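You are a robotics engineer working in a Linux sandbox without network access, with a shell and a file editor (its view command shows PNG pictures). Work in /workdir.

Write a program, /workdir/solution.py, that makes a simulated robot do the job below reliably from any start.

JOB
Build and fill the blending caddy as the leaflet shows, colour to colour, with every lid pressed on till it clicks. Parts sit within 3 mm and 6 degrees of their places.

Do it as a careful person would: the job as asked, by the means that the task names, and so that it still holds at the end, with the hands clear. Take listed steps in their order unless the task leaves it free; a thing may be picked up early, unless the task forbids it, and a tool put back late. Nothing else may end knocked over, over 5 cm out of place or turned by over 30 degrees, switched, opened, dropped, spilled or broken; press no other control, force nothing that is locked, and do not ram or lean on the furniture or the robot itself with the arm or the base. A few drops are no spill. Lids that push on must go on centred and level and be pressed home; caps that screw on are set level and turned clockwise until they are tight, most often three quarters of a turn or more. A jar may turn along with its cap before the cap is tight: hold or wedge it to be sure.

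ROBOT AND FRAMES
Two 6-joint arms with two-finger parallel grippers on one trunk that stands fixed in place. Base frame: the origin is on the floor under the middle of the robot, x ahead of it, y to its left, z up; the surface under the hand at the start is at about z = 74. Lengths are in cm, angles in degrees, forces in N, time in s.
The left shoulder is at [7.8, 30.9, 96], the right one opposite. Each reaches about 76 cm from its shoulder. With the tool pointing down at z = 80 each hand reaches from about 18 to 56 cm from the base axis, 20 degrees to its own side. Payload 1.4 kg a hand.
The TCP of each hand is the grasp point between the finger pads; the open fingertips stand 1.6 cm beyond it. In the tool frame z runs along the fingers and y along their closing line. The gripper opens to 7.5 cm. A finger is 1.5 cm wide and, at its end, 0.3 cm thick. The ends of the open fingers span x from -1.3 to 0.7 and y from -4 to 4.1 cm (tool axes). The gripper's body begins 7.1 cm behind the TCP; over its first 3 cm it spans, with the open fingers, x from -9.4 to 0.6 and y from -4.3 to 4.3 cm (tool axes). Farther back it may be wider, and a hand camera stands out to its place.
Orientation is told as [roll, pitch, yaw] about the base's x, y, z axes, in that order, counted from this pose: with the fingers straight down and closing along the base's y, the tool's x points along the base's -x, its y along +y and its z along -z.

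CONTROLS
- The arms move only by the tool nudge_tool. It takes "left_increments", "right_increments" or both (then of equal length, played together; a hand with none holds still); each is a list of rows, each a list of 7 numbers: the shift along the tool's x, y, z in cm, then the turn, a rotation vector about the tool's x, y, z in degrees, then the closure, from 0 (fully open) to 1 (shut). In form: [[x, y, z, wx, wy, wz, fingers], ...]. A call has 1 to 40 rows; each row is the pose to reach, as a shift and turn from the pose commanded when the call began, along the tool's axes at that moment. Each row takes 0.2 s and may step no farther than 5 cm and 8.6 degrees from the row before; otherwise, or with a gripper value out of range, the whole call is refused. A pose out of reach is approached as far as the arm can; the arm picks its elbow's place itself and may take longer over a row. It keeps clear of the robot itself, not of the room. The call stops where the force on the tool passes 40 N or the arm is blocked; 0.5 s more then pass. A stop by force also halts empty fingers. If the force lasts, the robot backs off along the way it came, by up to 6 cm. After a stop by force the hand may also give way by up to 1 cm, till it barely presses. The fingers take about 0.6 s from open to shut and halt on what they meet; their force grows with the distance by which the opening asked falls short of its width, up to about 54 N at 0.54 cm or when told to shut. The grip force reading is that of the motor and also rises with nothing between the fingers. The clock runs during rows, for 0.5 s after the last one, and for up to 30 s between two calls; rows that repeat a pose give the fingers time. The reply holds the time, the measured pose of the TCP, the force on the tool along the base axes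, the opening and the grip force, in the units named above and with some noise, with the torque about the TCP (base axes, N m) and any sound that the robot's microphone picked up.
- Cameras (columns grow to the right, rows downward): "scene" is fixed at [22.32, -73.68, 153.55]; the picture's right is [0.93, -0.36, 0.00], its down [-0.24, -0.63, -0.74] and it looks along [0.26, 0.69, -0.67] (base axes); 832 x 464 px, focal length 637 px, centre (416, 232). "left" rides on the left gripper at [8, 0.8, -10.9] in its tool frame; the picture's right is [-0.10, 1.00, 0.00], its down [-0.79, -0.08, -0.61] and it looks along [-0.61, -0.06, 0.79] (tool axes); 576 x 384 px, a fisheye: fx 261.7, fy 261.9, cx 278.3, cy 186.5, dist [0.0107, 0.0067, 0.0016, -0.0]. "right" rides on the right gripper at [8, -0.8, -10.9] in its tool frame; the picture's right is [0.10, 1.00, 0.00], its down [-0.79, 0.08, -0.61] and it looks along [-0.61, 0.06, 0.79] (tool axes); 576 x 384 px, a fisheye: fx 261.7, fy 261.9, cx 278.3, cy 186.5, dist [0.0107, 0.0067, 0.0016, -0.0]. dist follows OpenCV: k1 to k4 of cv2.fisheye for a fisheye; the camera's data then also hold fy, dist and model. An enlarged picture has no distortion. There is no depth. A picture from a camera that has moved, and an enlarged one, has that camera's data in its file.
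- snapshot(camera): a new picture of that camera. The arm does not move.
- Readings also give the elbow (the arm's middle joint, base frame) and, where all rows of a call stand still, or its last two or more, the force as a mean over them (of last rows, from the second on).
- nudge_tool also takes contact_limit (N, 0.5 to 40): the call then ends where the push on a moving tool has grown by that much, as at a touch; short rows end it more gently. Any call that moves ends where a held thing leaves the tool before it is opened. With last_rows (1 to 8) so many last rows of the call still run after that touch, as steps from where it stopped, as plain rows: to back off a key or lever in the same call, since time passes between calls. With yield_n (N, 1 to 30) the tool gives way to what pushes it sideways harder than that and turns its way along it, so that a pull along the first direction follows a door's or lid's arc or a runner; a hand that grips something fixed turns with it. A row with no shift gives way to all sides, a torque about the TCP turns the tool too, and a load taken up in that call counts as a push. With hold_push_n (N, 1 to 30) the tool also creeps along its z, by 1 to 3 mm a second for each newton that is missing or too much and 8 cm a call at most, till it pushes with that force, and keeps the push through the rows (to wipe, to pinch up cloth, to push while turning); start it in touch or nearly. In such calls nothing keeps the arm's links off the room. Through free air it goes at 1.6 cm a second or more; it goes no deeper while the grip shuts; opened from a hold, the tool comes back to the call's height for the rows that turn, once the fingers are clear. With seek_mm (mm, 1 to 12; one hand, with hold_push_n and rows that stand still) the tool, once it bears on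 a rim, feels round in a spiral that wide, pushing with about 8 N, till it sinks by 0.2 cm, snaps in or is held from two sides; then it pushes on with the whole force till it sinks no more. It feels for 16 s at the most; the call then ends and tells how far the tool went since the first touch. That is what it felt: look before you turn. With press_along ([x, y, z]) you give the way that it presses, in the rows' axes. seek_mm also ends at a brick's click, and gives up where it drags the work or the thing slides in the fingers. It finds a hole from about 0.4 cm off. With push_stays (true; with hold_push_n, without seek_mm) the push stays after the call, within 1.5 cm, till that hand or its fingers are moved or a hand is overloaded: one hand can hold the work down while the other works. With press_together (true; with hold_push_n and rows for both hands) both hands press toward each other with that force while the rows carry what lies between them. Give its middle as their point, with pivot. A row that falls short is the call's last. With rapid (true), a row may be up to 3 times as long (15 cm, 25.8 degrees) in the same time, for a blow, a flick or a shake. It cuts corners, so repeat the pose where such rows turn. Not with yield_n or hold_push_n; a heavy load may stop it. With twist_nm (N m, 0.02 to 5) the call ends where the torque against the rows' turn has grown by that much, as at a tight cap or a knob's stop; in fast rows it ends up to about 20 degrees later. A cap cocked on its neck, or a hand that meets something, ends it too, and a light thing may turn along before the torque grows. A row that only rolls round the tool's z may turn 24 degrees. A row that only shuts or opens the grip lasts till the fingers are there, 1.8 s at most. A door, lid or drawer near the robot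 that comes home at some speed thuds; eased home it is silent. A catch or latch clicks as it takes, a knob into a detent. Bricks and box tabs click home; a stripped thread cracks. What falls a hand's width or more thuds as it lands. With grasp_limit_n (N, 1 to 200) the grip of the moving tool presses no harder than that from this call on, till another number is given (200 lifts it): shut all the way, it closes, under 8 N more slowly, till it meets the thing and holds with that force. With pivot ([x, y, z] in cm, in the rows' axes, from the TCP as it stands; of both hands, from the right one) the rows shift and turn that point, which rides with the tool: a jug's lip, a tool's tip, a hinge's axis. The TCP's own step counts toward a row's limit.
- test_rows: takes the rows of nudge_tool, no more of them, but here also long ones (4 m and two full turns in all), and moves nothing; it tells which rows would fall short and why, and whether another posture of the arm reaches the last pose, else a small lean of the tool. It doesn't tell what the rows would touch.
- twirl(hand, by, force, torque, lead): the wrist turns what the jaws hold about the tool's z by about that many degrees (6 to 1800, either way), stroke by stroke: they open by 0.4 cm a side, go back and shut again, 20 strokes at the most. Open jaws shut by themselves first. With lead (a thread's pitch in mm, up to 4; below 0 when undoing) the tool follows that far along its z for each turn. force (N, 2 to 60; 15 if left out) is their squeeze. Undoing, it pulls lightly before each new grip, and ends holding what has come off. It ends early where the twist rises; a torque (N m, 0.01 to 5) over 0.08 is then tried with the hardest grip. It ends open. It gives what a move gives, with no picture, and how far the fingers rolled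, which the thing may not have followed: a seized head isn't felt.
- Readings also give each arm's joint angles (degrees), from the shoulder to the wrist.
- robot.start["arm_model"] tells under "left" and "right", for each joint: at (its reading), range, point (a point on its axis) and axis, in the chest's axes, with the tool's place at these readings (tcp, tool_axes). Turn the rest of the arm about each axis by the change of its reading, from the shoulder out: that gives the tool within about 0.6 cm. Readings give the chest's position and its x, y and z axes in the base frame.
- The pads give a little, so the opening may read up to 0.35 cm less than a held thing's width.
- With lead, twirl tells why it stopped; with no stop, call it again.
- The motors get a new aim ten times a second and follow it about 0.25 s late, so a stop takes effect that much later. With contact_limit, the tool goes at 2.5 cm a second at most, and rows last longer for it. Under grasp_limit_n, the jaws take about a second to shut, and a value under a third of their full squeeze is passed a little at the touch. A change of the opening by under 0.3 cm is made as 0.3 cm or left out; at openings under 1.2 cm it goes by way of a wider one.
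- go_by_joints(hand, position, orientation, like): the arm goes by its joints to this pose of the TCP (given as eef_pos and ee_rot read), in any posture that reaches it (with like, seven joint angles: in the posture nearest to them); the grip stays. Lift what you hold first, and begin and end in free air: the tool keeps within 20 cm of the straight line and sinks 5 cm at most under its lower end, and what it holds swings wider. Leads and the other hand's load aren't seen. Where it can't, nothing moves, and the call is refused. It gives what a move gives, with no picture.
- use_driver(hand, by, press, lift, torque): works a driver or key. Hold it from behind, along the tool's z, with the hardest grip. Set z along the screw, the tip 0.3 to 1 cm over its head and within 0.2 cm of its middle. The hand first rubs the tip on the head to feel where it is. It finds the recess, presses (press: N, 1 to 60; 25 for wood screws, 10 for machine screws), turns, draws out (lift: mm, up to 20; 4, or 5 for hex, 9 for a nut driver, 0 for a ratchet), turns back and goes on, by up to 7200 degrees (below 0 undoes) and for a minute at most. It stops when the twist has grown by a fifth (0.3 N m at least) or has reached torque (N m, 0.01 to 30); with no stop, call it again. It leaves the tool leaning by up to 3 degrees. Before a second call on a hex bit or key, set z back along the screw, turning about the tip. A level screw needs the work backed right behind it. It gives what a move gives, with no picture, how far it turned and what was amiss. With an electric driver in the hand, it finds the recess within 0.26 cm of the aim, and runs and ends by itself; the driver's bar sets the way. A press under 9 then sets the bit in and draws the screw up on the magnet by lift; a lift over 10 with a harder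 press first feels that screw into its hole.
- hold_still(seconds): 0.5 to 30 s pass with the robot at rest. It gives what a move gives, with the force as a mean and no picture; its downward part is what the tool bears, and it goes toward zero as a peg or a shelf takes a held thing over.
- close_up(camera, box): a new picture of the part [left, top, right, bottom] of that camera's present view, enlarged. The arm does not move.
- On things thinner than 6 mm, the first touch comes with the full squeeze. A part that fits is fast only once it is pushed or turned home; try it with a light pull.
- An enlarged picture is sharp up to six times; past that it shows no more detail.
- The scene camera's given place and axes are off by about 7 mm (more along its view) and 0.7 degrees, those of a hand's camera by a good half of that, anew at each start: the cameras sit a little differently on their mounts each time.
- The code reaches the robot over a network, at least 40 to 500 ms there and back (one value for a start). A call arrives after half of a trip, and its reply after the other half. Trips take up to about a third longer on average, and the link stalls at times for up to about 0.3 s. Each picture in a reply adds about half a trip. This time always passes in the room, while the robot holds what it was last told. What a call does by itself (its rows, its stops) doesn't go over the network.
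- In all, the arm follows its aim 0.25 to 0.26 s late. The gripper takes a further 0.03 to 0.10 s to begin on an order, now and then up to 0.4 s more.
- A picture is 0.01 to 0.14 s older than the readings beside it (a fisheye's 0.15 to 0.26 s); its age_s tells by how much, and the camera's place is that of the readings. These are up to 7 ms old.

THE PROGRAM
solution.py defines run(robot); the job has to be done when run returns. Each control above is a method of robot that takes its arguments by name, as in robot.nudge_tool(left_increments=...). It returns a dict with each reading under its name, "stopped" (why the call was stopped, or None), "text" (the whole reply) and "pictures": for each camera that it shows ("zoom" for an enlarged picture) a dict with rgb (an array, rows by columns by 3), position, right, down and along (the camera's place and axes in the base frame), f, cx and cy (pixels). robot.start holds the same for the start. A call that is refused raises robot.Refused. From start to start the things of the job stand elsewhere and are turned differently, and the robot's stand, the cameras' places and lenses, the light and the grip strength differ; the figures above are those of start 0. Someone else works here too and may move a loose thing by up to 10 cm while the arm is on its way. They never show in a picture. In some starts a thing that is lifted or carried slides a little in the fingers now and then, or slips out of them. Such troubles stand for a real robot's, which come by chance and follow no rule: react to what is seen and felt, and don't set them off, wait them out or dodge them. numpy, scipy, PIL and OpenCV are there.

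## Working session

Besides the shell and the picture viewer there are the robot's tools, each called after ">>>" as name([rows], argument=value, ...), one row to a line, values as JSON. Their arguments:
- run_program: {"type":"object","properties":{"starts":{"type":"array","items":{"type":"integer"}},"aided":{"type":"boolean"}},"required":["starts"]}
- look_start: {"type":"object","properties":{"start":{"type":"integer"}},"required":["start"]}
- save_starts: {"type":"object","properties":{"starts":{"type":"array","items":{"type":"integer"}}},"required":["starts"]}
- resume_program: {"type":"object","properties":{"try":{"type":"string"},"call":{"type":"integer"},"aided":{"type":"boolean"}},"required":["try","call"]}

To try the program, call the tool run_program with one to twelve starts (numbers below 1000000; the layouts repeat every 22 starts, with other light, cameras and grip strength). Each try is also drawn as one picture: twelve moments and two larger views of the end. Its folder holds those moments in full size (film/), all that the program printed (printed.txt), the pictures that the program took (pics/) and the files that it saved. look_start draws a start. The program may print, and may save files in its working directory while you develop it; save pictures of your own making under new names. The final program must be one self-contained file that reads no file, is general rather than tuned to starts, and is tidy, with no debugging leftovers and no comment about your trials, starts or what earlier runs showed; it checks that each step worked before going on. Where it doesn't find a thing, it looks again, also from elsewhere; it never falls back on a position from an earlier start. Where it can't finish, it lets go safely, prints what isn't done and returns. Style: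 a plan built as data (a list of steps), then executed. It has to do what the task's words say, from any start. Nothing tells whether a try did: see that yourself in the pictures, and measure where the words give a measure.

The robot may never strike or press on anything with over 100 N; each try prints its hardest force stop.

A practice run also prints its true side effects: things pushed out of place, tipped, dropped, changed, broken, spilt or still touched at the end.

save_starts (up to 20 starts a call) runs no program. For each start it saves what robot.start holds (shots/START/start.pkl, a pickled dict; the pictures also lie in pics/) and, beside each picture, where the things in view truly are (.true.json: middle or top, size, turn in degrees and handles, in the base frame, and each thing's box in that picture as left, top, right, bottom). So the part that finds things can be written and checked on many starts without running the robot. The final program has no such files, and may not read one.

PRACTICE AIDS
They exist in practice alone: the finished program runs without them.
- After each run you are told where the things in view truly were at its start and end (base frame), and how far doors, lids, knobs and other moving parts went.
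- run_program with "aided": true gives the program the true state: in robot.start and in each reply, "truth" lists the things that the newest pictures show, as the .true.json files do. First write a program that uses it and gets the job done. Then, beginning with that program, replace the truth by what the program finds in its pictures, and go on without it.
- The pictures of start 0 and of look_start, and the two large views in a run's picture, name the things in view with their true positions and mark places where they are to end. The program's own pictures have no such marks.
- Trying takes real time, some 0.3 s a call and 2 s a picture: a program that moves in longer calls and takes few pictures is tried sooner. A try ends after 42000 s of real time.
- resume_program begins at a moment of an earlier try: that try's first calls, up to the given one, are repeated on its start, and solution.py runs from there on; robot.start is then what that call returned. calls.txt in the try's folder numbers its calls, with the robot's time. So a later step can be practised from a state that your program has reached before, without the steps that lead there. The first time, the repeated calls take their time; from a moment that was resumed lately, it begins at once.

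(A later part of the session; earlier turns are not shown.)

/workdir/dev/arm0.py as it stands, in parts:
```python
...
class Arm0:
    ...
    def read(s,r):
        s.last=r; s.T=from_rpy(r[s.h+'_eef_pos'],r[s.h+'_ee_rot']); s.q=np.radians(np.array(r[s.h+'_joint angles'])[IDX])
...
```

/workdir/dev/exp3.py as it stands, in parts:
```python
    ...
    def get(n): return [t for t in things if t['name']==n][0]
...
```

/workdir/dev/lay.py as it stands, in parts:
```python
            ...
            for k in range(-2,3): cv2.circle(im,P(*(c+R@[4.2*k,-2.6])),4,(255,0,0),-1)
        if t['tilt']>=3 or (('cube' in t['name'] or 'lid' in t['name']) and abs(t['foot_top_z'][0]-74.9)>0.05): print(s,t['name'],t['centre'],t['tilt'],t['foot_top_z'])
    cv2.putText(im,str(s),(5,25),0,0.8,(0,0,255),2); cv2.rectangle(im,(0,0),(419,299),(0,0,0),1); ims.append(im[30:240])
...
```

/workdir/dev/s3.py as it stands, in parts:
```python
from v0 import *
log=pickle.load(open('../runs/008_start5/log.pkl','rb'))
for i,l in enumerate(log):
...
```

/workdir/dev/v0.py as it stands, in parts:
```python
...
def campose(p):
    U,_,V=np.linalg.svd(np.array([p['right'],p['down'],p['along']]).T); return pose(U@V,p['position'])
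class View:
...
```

View /workdir/dev/t.png

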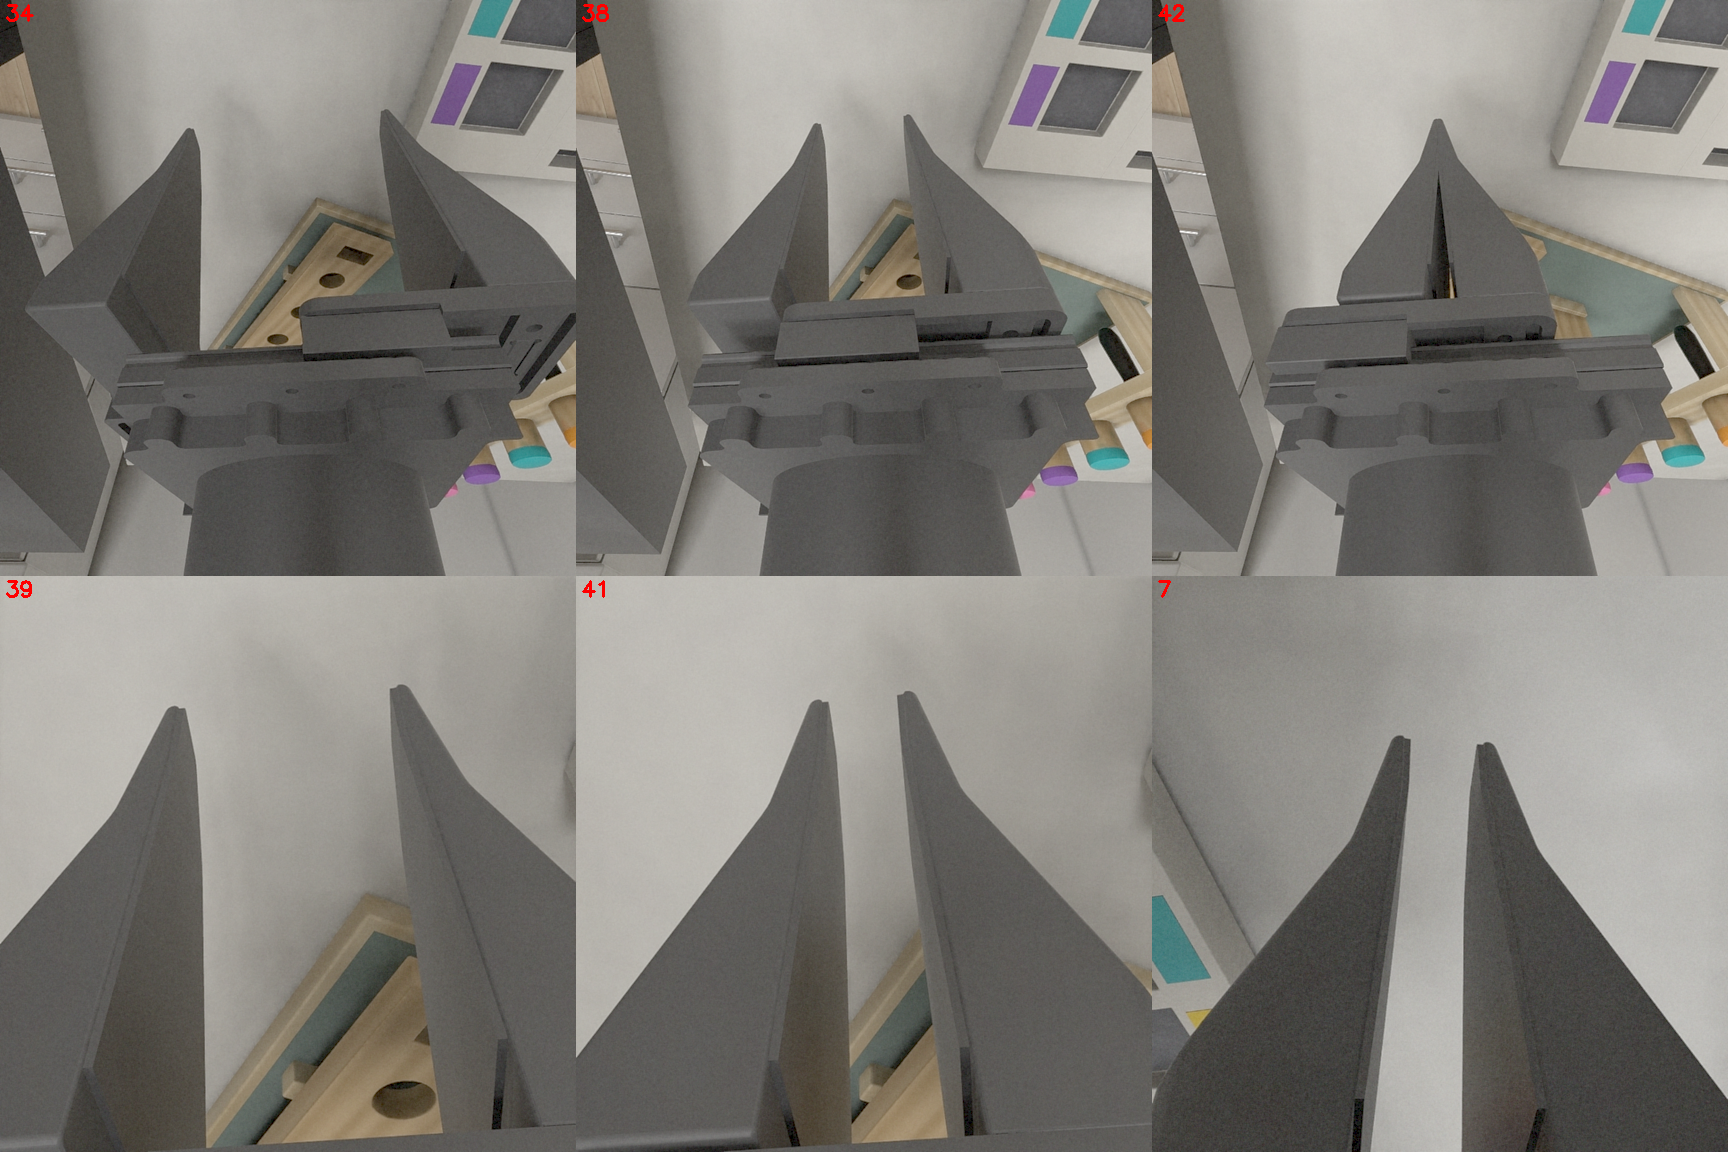

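View /workdir/dev/t2.png

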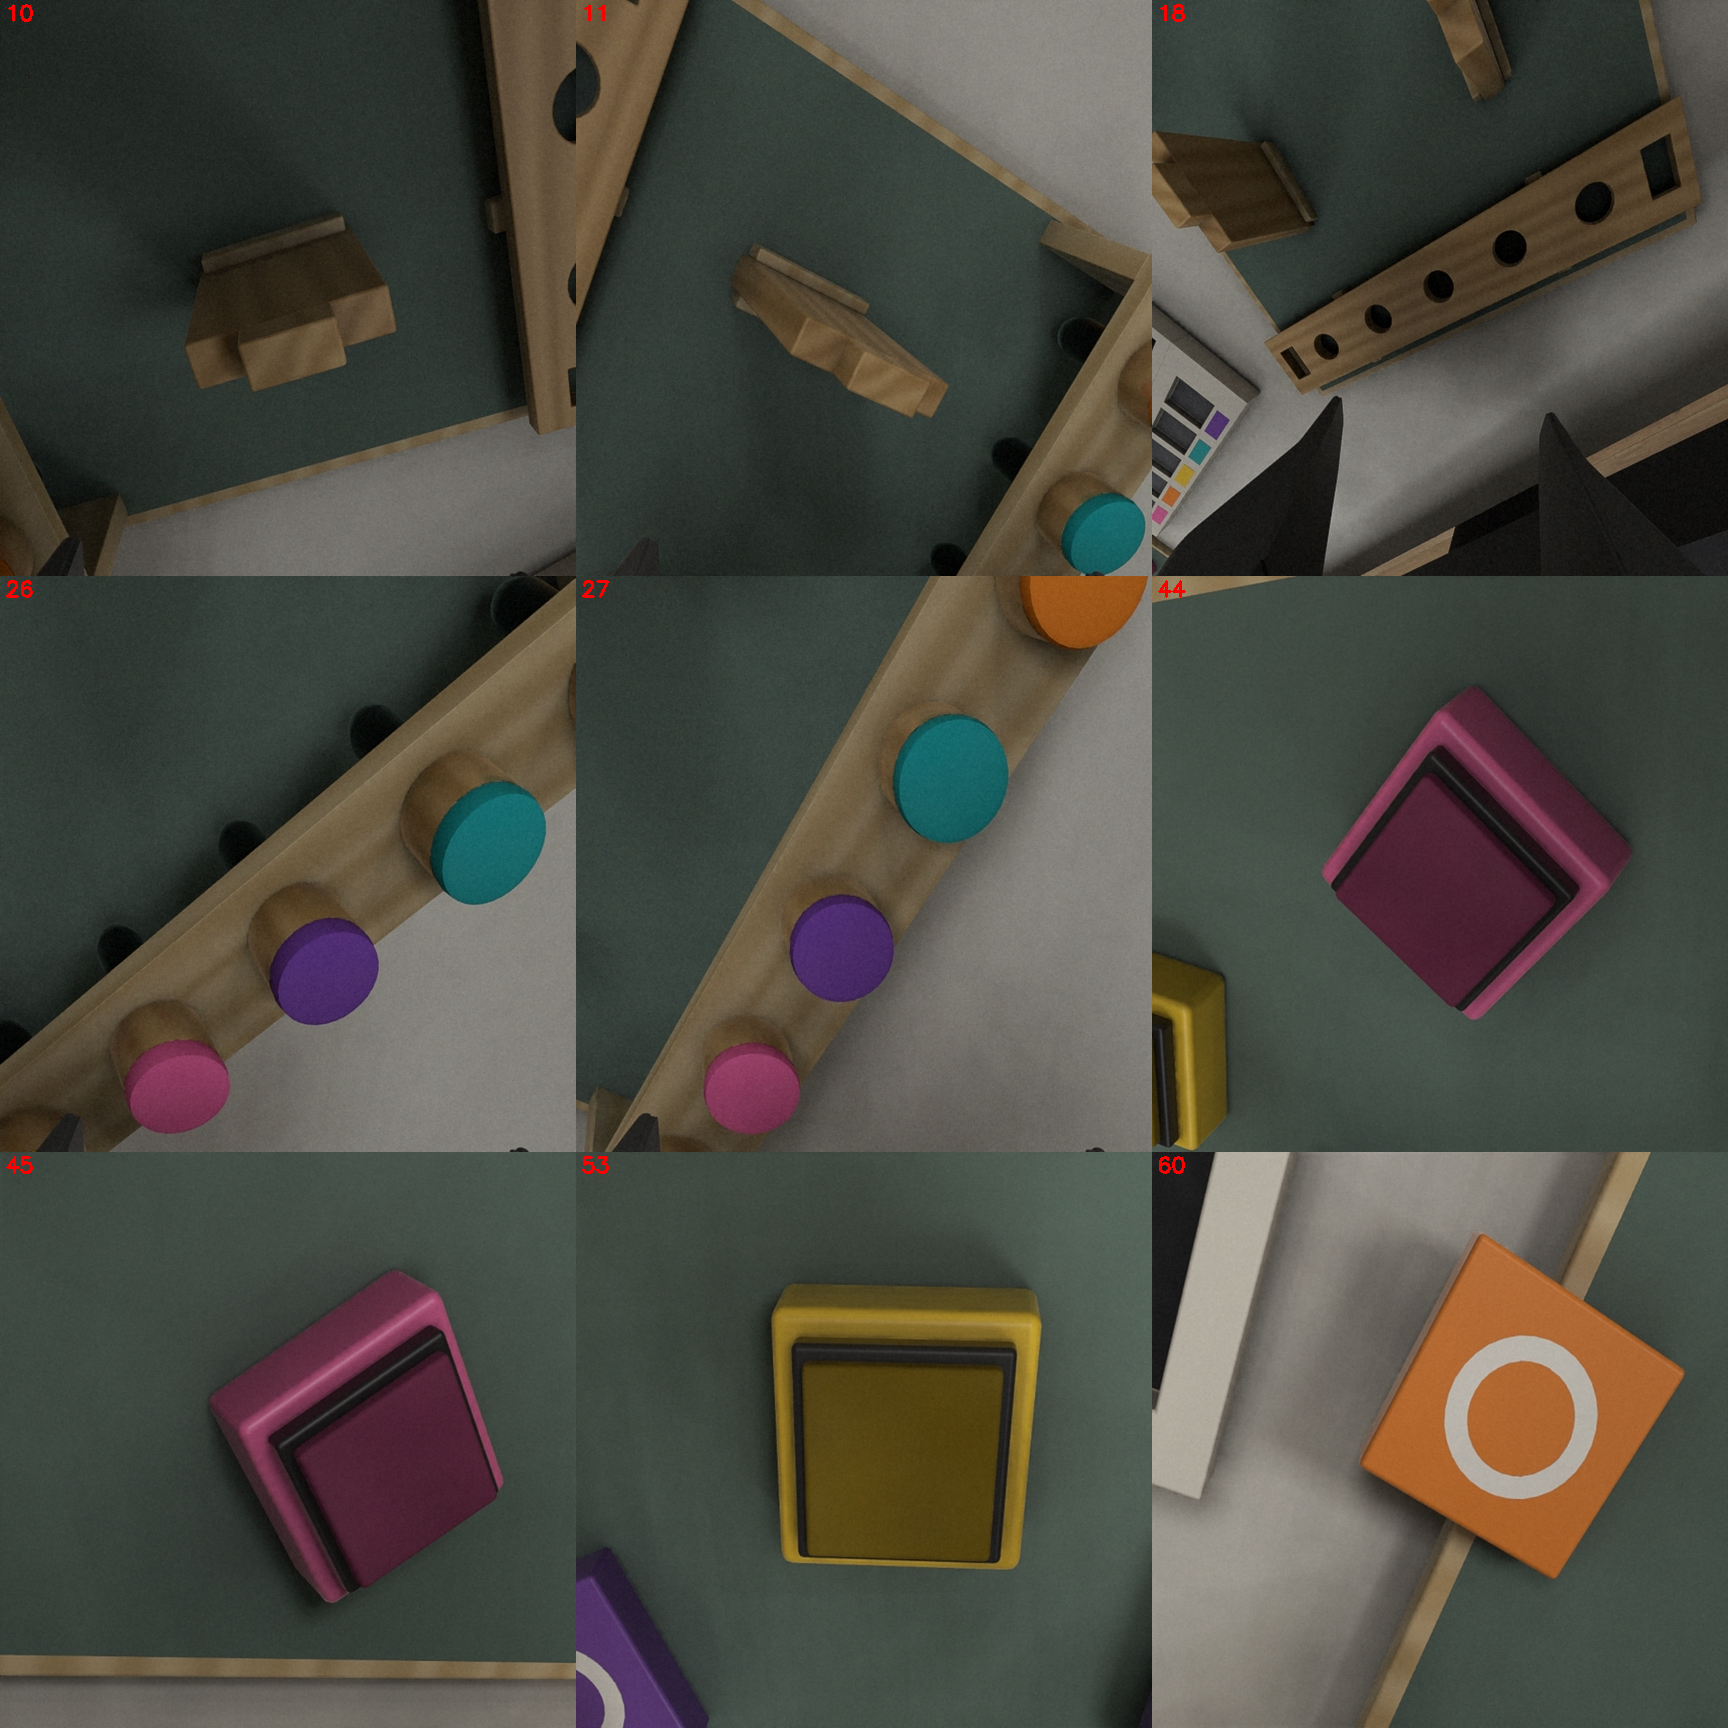

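```bash
cd /workdir/src; cat > 00_head.py <<'EOF'
"""Builds and fills the blending caddy.

Every part is located by fitting its outline to enlarged hand-camera pictures,
carried to its place, lined up with it by eye and then eased home.
Lengths are in cm, angles in radians unless they pass through rad() or deg().
"""
import heapq
import itertools
import math
from dataclasses import dataclass, field

import cv2
import numpy as np
from scipy.optimize import least_squares
from scipy.spatial import ConvexHull
from scipy.spatial.transform import Rotation

rad, deg, norm = np.radians, np.degrees, np.linalg.norm
X, Y, Z = np.eye(3)
TABLE = 74.0
COLOURS = ("pink", "orange", "yellow", "teal", "purple")


class Trouble(Exception):
    """A step did not go as it should."""


EOF
cat > 10_geometry.py <<'EOF'
# ---------------------------------------------------------------- geometry

def rot(vector):
    return cv2.Rodrigues(np.asarray(vector, float))[0]


def rotvec(R):
    return Rotation.from_matrix(R).as_rotvec()


def pose(R=None, p=(0, 0, 0)):
    T = np.eye(4)
    T[:3, 3] = p
    if R is not None:
        T[:3, :3] = R
    return T


def shift(p):
    return pose(None, p)


def flat(x, y, z, yaw):
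    return pose(rot(Z * yaw), (x, y, z))


def inv(T):
    return pose(T[:3, :3].T, -T[:3, :3].T @ T[:3, 3])


def apply(T, points):
    return np.asarray(points, float) @ T[:3, :3].T + T[:3, 3]


def unit(v):
    return v / np.maximum(norm(v, axis=-1, keepdims=True), 1e-12)


def wrap(angle):
    return (angle + math.pi) % (2 * math.pi) - math.pi


def yaw_of(T):
    return math.atan2(T[1, 0] - T[0, 1], T[0, 0] + T[1, 1])


def tilt_of(T):
    return math.acos(np.clip(T[2, 2], -1, 1))


def moved(T, step):
    """T shifted by step[:3] and turned about its own origin by step[3:], in outer axes."""
    return pose(rot(step[3:]) @ T[:3, :3], T[:3, 3] + step[:3])


def between(A, B):
    """The step that moved() needs to take A to B."""
    return np.r_[B[:3, 3] - A[:3, 3], rotvec(B[:3, :3] @ A[:3, :3].T)]


def turned(T, turn, about):
    R = rot(turn)
    return pose(R, about - R @ about) @ T


def spread(across, height, tilt, yaw):
    """Standard deviations of a pose; the two angles are given in degrees."""
    return np.array([across, across, height, rad(tilt), rad(tilt), rad(yaw)])


def hull(points):
    """A convex solid as rows (normal, offset) with normal . x + offset <= 0 inside."""
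    return np.unique(np.round(ConvexHull(points).equations, 6), axis=0)


def corners(size, centre=(0, 0, 0)):
    return np.array(list(itertools.product((-0.5, 0.5), repeat=3))) * size + centre


def placed(solids, T):
    return [np.c_[s[:, :3] @ T[:3, :3].T, s[:, 3] - s[:, :3] @ T[:3, :3].T @ T[:3, 3]] for s in solids]


def clearance(points, solids):
    """How far the points stay outside the solids (below zero: inside one)."""
    return min((float((points @ s[:, :3].T + s[:, 3]).max(1).min()) for s in solids), default=99.0)


def hidden(eye, points, solids, grow):
    """Which points lie behind one of the solids, each grown by a margin."""
    rays = points - eye
    end = 1 - max(0.05, 3 * grow) / norm(rays, axis=1)
    result = np.zeros(len(points), bool)
    for solid in solids:
        slope = rays @ solid[:, :3].T
        slope[np.abs(slope) < 1e-9] = 1e-9
        t = (grow - solid[:, :3] @ eye - solid[:, 3]) / slope
        enter = np.maximum(np.where(slope < 0, t, -1e9).max(1), 0)
        leave = np.where(slope > 0, t, 1e9).min(1)
        result |= (enter < leave) & (enter < end)
    return result


EOF
cat > 20_shapes.py <<'EOF'
# ---------------------------------------------------------------- shapes

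STUFFS = COLOURS + ("wood", "mat", "dark", "light", "any")
CORNER, PAINT, ROUND = range(3)


class Shape:
    """A rigid thing as edge samples to find in pictures and convex solids that hide and block."""

    def __init__(self, spacing=0.2):
        self.spacing = spacing
        self.rows = []
        self.solids = []
        self.vertices = []

    def add(self, point, along, a, b, kind, stuff, radius=0.0, weight=1.0):
        """CORNER: faces a and b meet. PAINT: the stuff on face a ends towards b. ROUND: a flank."""
        self.rows.append([*point, *along, *a, *b, kind, STUFFS.index(stuff), radius, weight])

    def line(self, start, end, *rest, **options):
        start, end = np.asarray(start, float), np.asarray(end, float)
        count = max(2, int(norm(end - start) / self.spacing + 0.3))
        for t in (np.arange(count) + 1) / (count + 1):
            self.add(start + t * (end - start), unit(end - start), *rest, **options)

    def solid(self, points):
        self.solids.append(hull(points))
        self.vertices.append(np.asarray(points, float))

    def sides(self, centre, size):
        """(start, end, outward) of the four sides of a level rectangle."""
        for out, along in ((X, Y), (-X, Y), (Y, X), (-Y, X)):
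            half = np.r_[size[:2], 0] / 2
            middle = np.asarray(centre, float) + out * half
            yield middle - along * half, middle + along * half, out

    def patch(self, centre, size, stuff, face=Z, weight=1.0):
        for start, end, out in self.sides(centre, size):
            self.line(start, end, face, out, PAINT, stuff, weight=weight)

    def seam(self, centre, size, stuff, weight=1.0):
        """The line where the walls of a block end on what lies under it."""
        for start, end, out in self.sides(centre, size):
            self.line(start, end, out, -Z, PAINT, stuff, weight=weight)

    def block(self, centre, size, stuff, radius=0.0, foot=True, weight=1.0):
        centre, core = np.asarray(centre, float), np.asarray(size, float) - 2 * radius
        options = dict(radius=radius, weight=weight)
        for face in (Z, -Z) if foot else (Z,):
            for start, end, out in self.sides(centre + face * core / 2, core):
                self.line(start, end, face, out, CORNER, stuff, **options)
        for a, b in itertools.product((X, -X), (Y, -Y)):
            post = centre + (a + b) * core / 2
            self.line(post - Z * core / 2, post + Z * core / 2, a, b, CORNER, stuff, **options)
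        self.solid(corners(core + 1.0 * radius, centre))

    def around(self, centre, radius):
        """(point, tangent, outward) round a level circle."""
        count = 4 * int(1.6 * radius / self.spacing + 1.3)
        for angle in np.arange(count) * 2 * math.pi / count:
            out = np.array([math.cos(angle), math.sin(angle), 0])
            yield centre + radius * out, np.cross(Z, out), out

    def disc(self, centre, radius, stuff, face=Z, sign=1):
        for point, along, out in self.around(np.asarray(centre, float), radius):
            self.add(point, along, face, sign * out, PAINT, stuff)

    def flank(self, low, high, stuff):
        """Both outlines of an upright cone between two (height, radius) pairs."""
        count = max(2, int((high[0] - low[0]) / self.spacing + 0.3))
        slope = (high[1] - low[1]) / (high[0] - low[0])
        for t in (np.arange(count) + 0.5) / count:
            height, radius = np.add(low, t * np.subtract(high, low))
            for along in (Z, -Z):
                self.add(Z * height, along, Z * slope, Z, ROUND, stuff, radius=radius)

    def drum(self, low, high, radius, stuff):
        for height, face in ((low, -Z), (high, Z)):
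            for point, along, out in self.around(Z * height, radius):
                self.add(point, along, face, out, CORNER, stuff)
        self.flank((low, radius), (high, radius), stuff)
        self.column(low, high, radius)

    def column(self, low, high, radius):
        ring = [rot(Z * k * math.pi / 8) @ X * radius for k in range(16)]
        self.solid([p + Z * height for p in ring for height in (low, high)])

    def done(self):
        self.rows = np.array(self.rows).reshape(-1, 16)
        self.points = np.vstack(self.vertices) if self.vertices else self.rows[:, :3]
        return self

    def outline(self, eye):
        """The edges as seen from eye: point, tangent, outward, stuff, weight, crease, facing."""
        P, D, A, B = (self.rows[:, k:k + 3] for k in (0, 3, 6, 9))
        kind, stuff, radius, weight = self.rows[:, 12:].T
        sight = unit(eye - P)
        a, b = (A * sight).sum(1), (B * sight).sum(1)
        side = unit(np.cross(D, sight))
        corner, paint, curved = kind == CORNER, kind == PAINT, kind == ROUND
        crease = corner & (a > 0) & (b > 0)
        side *= np.where(corner & ((side * (A + B)).sum(1) < 0), -1, 1)[:, None]
        out = np.where(paint[:, None], B, side)
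        bulge = np.where(crease[:, None], unit(A + B), side)
        # The outline of a cone lies a little round its flank when it is seen aslant.
        lean = np.where(curved, np.clip(a / np.maximum(np.sqrt(1 - np.minimum(b * b, 1)), 1e-3), -2, 2), 0)
        toward = unit(sight - b[:, None] * B)
        bulge = bulge * np.sqrt(np.maximum(1 - lean ** 2, 0))[:, None] + toward * lean[:, None]
        D = np.where(curved[:, None], unit(Z + A[:, 2:] * bulge), D)
        facing = np.select([paint, curved], [a > 0.15, np.abs(lean) < 0.8], np.maximum(a, b) > 0.1)
        facing &= ~(crease & ((np.minimum(a, b) < 0.2) | (radius > 0.09)))
        weight = weight * np.where(crease, 0.3, 1)
        return P + radius[:, None] * bulge, D, out, stuff.astype(int), weight, crease, facing


EOF
cat > 30_vision.py <<'EOF'
# ---------------------------------------------------------------- pictures

# Hue in degrees, its tolerance, and the range of saturation of each coloured stuff.
TINTS = {"pink": (334, 16, 0.36, 1.1), "orange": (24, 9, 0.68, 1.1), "yellow": (49, 9, 0.66, 1.1),
         "teal": (182, 16, 0.50, 1.1), "purple": (268, 20, 0.36, 1.1), "wood": (33, 11, 0.28, 0.74),
         "mat": (158, 28, 0.10, 0.46)}


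def likeness(hsv, stuff):
    """From 0 to 1: how much these colours look like the stuff."""
    hue, tolerance, least, most = TINTS[stuff]
    off = np.abs((hsv[..., 0] - hue + 180) % 360 - 180)
    return (np.clip(2 - off / tolerance, 0, 1) * np.clip((hsv[..., 1] - least) / 0.1 + 0.7, 0, 1)
            * np.clip((most - hsv[..., 1]) / 0.1 + 0.7, 0, 1) * np.clip(hsv[..., 2] / 0.04 - 1, 0, 1))


def camera_pose(picture):
    u, _, v = np.linalg.svd(np.array([picture["right"], picture["down"], picture["along"]], float).T)
    return pose(u @ v, picture["position"])


def white_of(rgb):
    """The colour of the bare table in a picture that shows much of it."""
    pixels = cv2.blur(rgb.astype(np.float32) / 255, (5, 5))[::4, ::4].reshape(-1, 3)
    white = np.ones(3)
    for limit in (0.3, 0.12, 0.08):
        even = pixels / white
        plain = pixels[np.ptp(even, axis=1) < limit * even.max(1)]
        if len(plain) < 50:
            break
        light = plain.mean(1)
        white = np.median(plain[light >= np.percentile(light, 65)], axis=0)
    return white


class View:
    """An undistorted picture, with the pose of its camera and the solids that ride with the camera."""

    def __init__(self, picture, T, white=None, covers=()):
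        self.T, self.eye, self.covers = T, T[:3, 3], list(covers)
        self.f, self.centre = picture["f"], np.array([picture["cx"], picture["cy"]]) - 0.5
        self.white = white_of(picture["rgb"]) if white is None else white
        image = picture["rgb"].astype(np.float32) * (0.7 / 255 / self.white).astype(np.float32)
        self.image = cv2.GaussianBlur(image, (0, 0), 0.8)
        self.size = np.array(image.shape[1::-1])

    def project(self, points):
        p = (np.asarray(points, float) - self.eye) @ self.T[:3, :3]
        return p[..., :2] / np.maximum(p[..., 2:], 1e-2) * self.f + self.centre

    def on_level(self, pixels, height):
        pixels = np.asarray(pixels, float)
        rays = np.concatenate([(pixels - self.centre) / self.f, np.ones_like(pixels[..., :1])], -1)
        rays = rays @ self.T[:3, :3].T
        return self.eye + rays * (height - self.eye[2]) / np.minimum(rays[..., 2:], -1e-3)

    def sample(self, pixels):
        pixels = np.clip(pixels, -9, 9999).astype(np.float32)
        return cv2.remap(self.image, pixels[..., 0], pixels[..., 1], cv2.INTER_LINEAR,
                         borderMode=cv2.BORDER_REPLICATE)

    def colours(self, points):
        return cv2.cvtColor(self.sample(self.project(points)[None]), cv2.COLOR_RGB2HSV)[0]

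    def shows(self, points, solids=(), margin=4):
        """Which points are in the picture and not behind the hand or one of the solids."""
        points = np.atleast_2d(points)
        pixels = self.project(points)
        seen = ((pixels > margin) & (pixels < self.size - margin)).all(1)
        index = np.flatnonzero(seen)
        seen[index] = ~hidden(self.eye, points[index], [*self.covers, *solids], 0.04)
        return seen

    def blobs(self, stuff, height):
        """(place on that level, area in square cm) of each patch of the stuff."""
        hsv = cv2.cvtColor(cv2.GaussianBlur(self.image, (0, 0), 0.8), cv2.COLOR_RGB2HSV)
        mask = cv2.morphologyEx((likeness(hsv, stuff) > 0.6).astype(np.uint8), cv2.MORPH_OPEN, np.ones((3, 3)))
        mask = cv2.morphologyEx(mask, cv2.MORPH_CLOSE, np.ones((3, 3)))
        found = []
        for contour in cv2.findContours(mask, cv2.RETR_EXTERNAL, cv2.CHAIN_APPROX_SIMPLE)[0]:
            if cv2.contourArea(contour) > 15:
                points = self.on_level(cv2.convexHull(contour)[:, 0], height)
                moments = cv2.moments(points[:, :2].astype(np.float32))
                if moments["m00"] > 0.5 and norm(points - self.eye, axis=1).max() < 4 * (self.eye[2] - height):
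                    middle = np.array([moments["m10"], moments["m01"]]) / moments["m00"]
                    found.append((np.r_[middle, height], moments["m00"]))
        return found


@dataclass
class Fit:
    """A fitted pose, the share of its visible edges that were found, and their number."""
    T: np.ndarray
    share: float = 0.0
    count: float = 0.0
    information: np.ndarray = field(default_factory=lambda: np.zeros((6, 6)))

    def good(self, share=0.6, count=25):
        return self.share >= share and self.count >= count


def edge_table(view, pixels, normals, stuffs, creases, reach):
    """Along each normal: where the edges are and how much each looks like the one expected."""
    steps = np.arange(-reach - 3, reach + 4)
    line = pixels[:, None] + steps[None, :, None] * normals[:, None]
    across = normals[:, None, ::-1] * (2, -2)
    profile = (view.sample(line - across) + view.sample(line) + view.sample(line + across)) / 3
    slope = norm(profile[:, 4:-2] - profile[:, 2:-4], axis=2)
    before = norm(profile[:, 3:-3] - profile[:, 1:-5], axis=2)
    after = norm(profile[:, 5:-1] - profile[:, 3:-3], axis=2)
    peak = (slope > before) & (slope >= after)
    place = steps[3:-3] + np.where(peak, 0.5 * (before - after) / np.minimum(before - 2 * slope + after, -1e-9), 0)
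    strength = np.clip((slope / (profile[:, 3:-3].mean(2) + 0.15) - 0.035) / 0.12, 0, 1) * peak
    hsv = cv2.cvtColor(cv2.blur(profile, (3, 1)), cv2.COLOR_RGB2HSV)
    for index in np.unique(stuffs):
        rows, stuff = stuffs == index, STUFFS[index]
        inner, outer = hsv[rows, :-6], hsv[rows, 6:]
        if stuff in TINTS:
            inner, outer = likeness(inner, stuff), likeness(outer, stuff)
            strength[rows] *= np.where(creases[rows, None], inner * outer, inner * (1 - 0.5 * outer))
        elif stuff == "dark":
            strength[rows] *= inner[..., 2] < outer[..., 2]
        elif stuff == "light":
            strength[rows] *= (inner[..., 1] < outer[..., 1] - 0.12)
    return place, strength


def visible_edges(view, shape, T, solids):
    eye = apply(inv(T), view.eye)
    P, D, out, stuffs, weights, creases, seen = shape.outline(eye)
    index = np.flatnonzero(seen)
    index = index[~hidden(eye, P[index], shape.solids, -0.01)]
    index = index[view.shows(apply(T, P[index]), solids)]
    points = apply(T, P[index])
    pixels = view.project(points)
    tangents = unit(view.project(points + 0.01 * D[index] @ T[:3, :3].T) - pixels)
    normals = tangents[:, ::-1] * (1, -1)
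    outward = view.project(points + 0.01 * out[index] @ T[:3, :3].T) - pixels
    normals *= np.where((normals * outward).sum(1) < 0, -1, 1)[:, None]
    return index, points, pixels, normals, stuffs[index], weights[index], creases[index]


def edge_jacobian(view, points, normals, origin):
    """How far each edge moves along its normal, in pixels, per step of the pose."""
    p = (points - view.eye) @ view.T[:3, :3]
    g = np.c_[normals, -(normals * p[:, :2]).sum(1) / p[:, 2]] * view.f / p[:, 2:] @ view.T[:3, :3].T
    return np.c_[g, np.cross(points - origin, g)]


def best_step(J, weights, strength, centre, sigma, blur):
    """The step of the pose that puts most edges on edges, by a narrowing random search."""
    reach = strength.shape[1] // 2
    table = np.zeros_like(strength, np.float32)
    for offset in range(-int(2 * blur), int(2 * blur) + 1):
        np.maximum(table, np.roll(strength, offset, 1) * math.exp(-0.5 * (offset / blur) ** 2), out=table)
    table[:, [0, -1]] = 0
    table *= weights[:, None]
    rows, random = np.arange(len(J)), np.random.default_rng(len(J))
    steps = random.normal(size=(1500, 6)) * sigma * np.linspace(0, 1.2, 1500)[:, None]
    for _ in range(5):
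        score = table[rows, np.clip(np.rint(steps @ J.T).astype(int) + reach, 0, 2 * reach)].sum(1)
        score = score / weights.sum() - 0.003 * (((steps - centre) / sigma) ** 2).sum(1)
        best = steps[np.argsort(-score)[:24]]
        parents = best[np.minimum(random.integers(24, size=300), random.integers(24, size=300))]
        mixed = best[random.integers(24, size=300)] - best[random.integers(24, size=300)]
        steps = np.vstack([best, parents + 0.5 * mixed + 0.06 * sigma * random.normal(size=(300, 6))])
    return best[0]


def fit(view, shape, guess, sigma, solids=(), search=True):
    """The pose near the guess at which the shape's edges lie on those of the picture."""
    T, result, scale = guess, Fit(guess), None
    for stage in range(0 if search else 2, 5):
        index, points, pixels, normals, stuffs, weights, creases = visible_edges(view, shape, T, solids)
        if len(index) < 10:
            return Fit(guess)
        J = edge_jacobian(view, points, normals, T[:3, 3])
        centre = between(T, guess)
        wander = np.median(norm(J * sigma, axis=1))
        reach = int(np.clip(wander * (3, 1.2, 0, 0, 0)[stage], (8, 8, 7, 4, 4)[stage], 90))
        place, strength = edge_table(view, pixels, normals, stuffs, creases, reach)
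        step, rows = np.zeros(6), np.arange(len(J))
        scale = (np.clip(wander / 5, 1.5, 5), np.clip(wander / 10, 1.2, 3), 1.5, 0.8, 0.6)[stage]
        if stage < 2:
            few = slice(None, None, 1 + len(J) // 220)
            step = best_step(J[few], weights[few], strength[few], centre, sigma * (1, 0.4)[stage], scale)
        for _ in range(5):
            miss = place - (J @ step)[:, None]
            pick = (strength * np.exp(-miss ** 2 / (8 * scale ** 2))).argmax(1)
            miss, found = miss[rows, pick], strength[rows, pick]
            trust = weights * found / (1 + (miss / scale) ** 2) ** 2 / (2 * scale) ** 2
            information = (J * trust[:, None]).T @ J
            step = step + np.linalg.solve(information + np.diag(sigma ** -2.0),
                                          J.T @ (trust * miss) + (centre - step) / sigma ** 2)
        T = moved(T, step)
        hits = weights * np.minimum(2.5 * found, 1) * (np.abs(miss) < max(1.3, view.f / 600))
        result = Fit(T, hits.sum() / weights.sum(), hits.sum(), information)
        result.debug = (index, pixels + normals * place[rows, pick][:, None], normals, trust, hits / weights)
    return result


EOF
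cd ../dev; cat > lib.py <<'EOF'
import glob,pickle,sys,json,time
for _f in sorted(glob.glob('/workdir/src/[0-9]*.py')): exec(compile(open(_f).read(),_f,'exec'))
np.set_printoptions(precision=3,suppress=True,linewidth=180)
def draw(view,fits,solids=()):
    im=np.clip(255*(np.maximum(view.image,0)/max(0.5,np.percentile(view.image,99)))**0.75,0,255).astype('u1')[:,:,::-1].copy()
    for shape,f in fits:
        idx,P,px,*_=visible_edges(view,shape,f.T,solids)
        hit=dict(zip(f.debug[0],f.debug[4])) if hasattr(f,'debug') else {}
        for i,p in zip(idx,px): cv2.circle(im,(int(p[0]*8),int(p[1]*8)),8,(0,255,0) if hit.get(i,0)>0.5 else (0,0,255),-1,cv2.LINE_AA,3)
    return im
def sheet(ims,n,name='/workdir/dev/t.png',k=1.0):
    ims=[cv2.resize(i,None,fx=k,fy=k,interpolation=cv2.INTER_AREA) for i in ims]
    h=max(i.shape[0] for i in ims); w=max(i.shape[1] for i in ims); M=np.zeros((h*((len(ims)+n-1)//n),w*n,3),'u1')
    for j,i in enumerate(ims): M[j//n*h:j//n*h+i.shape[0],j%n*w:j%n*w+i.shape[1]]=i
    cv2.imwrite(name,M)
def label(im,t): cv2.putText(im,t,(5,22),0,.7,(0,255,255),2); return im
EOF
cat > d1.py <<'EOF'
from lib import *
def cube(c,p):
    s=Shape(0.12)
    s.block((0,0,p['h']/2),(3.3,3.3,p['h']),c,radius=p['r'])
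    s.block((0,0,(p['nh']+p['h']-.2)/2),(p['nw'],p['nw'],p['nh']-p['h']+.2),'dark',radius=p['nr'],foot=False); s.seam((0,0,p['h']),(p['nw'],p['nw']),'dark')
    s.block((0,0,(p['ph']+p['nh']-.1)/2),(p['pw'],p['pw'],p['ph']-p['nh']+.1),c,radius=p['pr'],foot=False); s.seam((0,0,p['nh']),(p['pw'],p['pw']),c)
    return s.done()
def lid(c,p):
    s=Shape(0.12); s.block((0,0,p['h']/2),(3.3,3.3,p['h']),c,radius=p['r'])
    s.disc((0,0,p['h']+p['z']),p['ro'],'light'); s.disc((0,0,p['h']+p['z']),p['ri'],'light',sign=-1); return s.done()
def upright(c,p):
    s=Shape(0.15); s.block((0,0,p['h']/2),(p['t'],4.4,p['h']),'wood'); s.block((0,0,(8.8+p['h'])/2),(p['tt'],p['tw'],8.8-p['h']),'wood',foot=False); return s.done()
def rail(c,p):
    s=Shape(0.2); s.block((0,0,p['h']/2),(24.8,p['w'],p['h']),'wood')
    for k in range(-2,3): s.disc((k*p['p'],0,p['h']),p['r'],'dark')
    for k in (-1,1): s.patch((k*p['mx'],0,p['h']),(p['mt'],p['mw']),'dark')
    return s.done()
def blender(c,p):
    s=Shape(0.12); s.drum(7.5-p['ch'],7.5,1.35,c); s.drum(7.5-p['hh'],7.5-p['ch'],p['r'],'wood'); return s.done()
cfg={'cube':(cube,dict(h=1.3,r=.15,nh=1.7,nw=2.8,nr=.06,ph=2.1,pw=2.5,pr=.06)),'lid':(lid,dict(h=1.1,r=.07,z=.01,ro=1.0,ri=.7)),
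 'upright':(upright,dict(h=7.7,t=1.0,tt=1.0,tw=2.0)),'rail':(rail,dict(h=1.,w=4.2,p=4.2,r=.9,mx=11.2,mt=1.2,mw=2.2)),'blender':(blender,dict(ch=.7,hh=2.3,r=1.3))}
log=pickle.load(open('../runs/008_start5/log.pkl','rb'))
white={h:white_of(log[i][3]['rgb']) for h,i in(('right',0),('left',34))}; print(white)
ims=[]
for kind,(mk,p) in cfg.items():
    L=[l for l in log if l[1]!='finger' and l[1]['name'].endswith(kind)]; V=[View(l[3],camera_pose(l[3]),white[l[0]]) for l in L]; Ts=[]
    for l,v in zip(L,V):
        t=l[1]; c=t['name'].split()[0]; T=flat(*t['centre'][:2],t['foot_top_z'][0],rad(t['yaw']))
        if l[0]=='right': T=shift([0.9,0.3,0])@T
        fs=[fit(v,mk(c,p),shift([dx,dy,0])@T,spread(.5,.3,1.5,2)) for dx in(-.7,0,.7) for dy in(-.7,0,.7)]; Ts.append(max(fs,key=lambda f:f.count).T)
    for it in range(5):
        n=len(p); A=np.eye(n)*100; b=np.zeros(n); out=[]
        for j,(l,v) in enumerate(zip(L,V)):
            c=l[1]['name'].split()[0]; s=mk(c,p); f=fit(v,s,Ts[j],spread(.3,.2,1,2),search=it<2); Ts[j]=f.T; out.append((s,f))
            if f.share<.35: continue
            i,m,nr,W,_=f.debug; eye=apply(inv(f.T),v.eye); P0=s.outline(eye)[0][i]; P=apply(f.T,P0); J=edge_jacobian(v,P,nr,f.T[:3,3]); r=((m-v.project(P))*nr).sum(1)
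            K=np.array([(J[:,:3]*(((mk(c,{**p,k:p[k]+1e-6}).outline(eye)[0][i]-P0)/1e-6)@f.T[:3,:3].T)).sum(1) for k in p]).T; w=np.sqrt(W)[:,None]
            Q,_=np.linalg.qr(J*w); K=K*w; K-=Q@(Q.T@K); A+=K.T@K; b+=K.T@(r*w[:,0])
        p={k:v+d for (k,v),d in zip(p.items(),np.linalg.solve(A,b))}
    print(kind,{k:round(float(v),3) for k,v in p.items()},np.sqrt(np.diag(np.linalg.inv(A))),np.array([f.share for s,f in out]))
    ims+=[draw(v,[o]) for v,o in list(zip(V,out))[:2]]
sheet(ims,4,k=.75)
EOF
time python3 d1.py
```

```text
{'right': array([0.467, 0.456, 0.432], dtype=float32), 'left': array([0.446, 0.432, 0.4  ], dtype=float32)}
cube {'h': 1.303, 'r': 0.148, 'nh': 1.679, 'nw': 2.793, 'nr': 0.083, 'ph': 2.081, 'pw': 2.461, 'pr': 0.031} [0.013 0.014 0.013 0.006 0.013 0.014 0.006 0.016] [0.708 0.812 0.688 0.7   0.687 0.649 0.853 0.74  0.62  0.617 0.94  0.674 0.55  0.584 0.644 0.606]
lid {'h': 1.03, 'r': -0.015, 'z': 0.072, 'ro': 1.052, 'ri': 0.741} [0.041 0.045 0.02  0.006 0.005] [0.727 0.608 0.656 0.716 0.577 0.668 0.529 0.499]
upright {'h': 7.582, 't': 0.975, 'tt': 0.974, 'tw': 1.99} [0.016 0.008 0.01  0.01 ] [0.993 0.82  0.86  0.809 0.848 0.728 0.965 0.974]
rail {'h': 0.944, 'w': 4.184, 'p': 4.207, 'r': 0.845, 'mx': 11.214, 'mt': 1.155, 'mw': 2.107} [0.013 0.007 0.003 0.002 0.005 0.008 0.011] [0.979 1.    0.985 0.995 1.    0.883 0.915 1.   ]
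blender {'ch': 0.674, 'hh': 2.322, 'r': 1.295} [0.019 0.058 0.014] [0.434 0.324 0.465 0.381 0.529 0.385 0.56  0.356]
real	0m28.187s
user	0m47.447s
sys	0m0.367s
```

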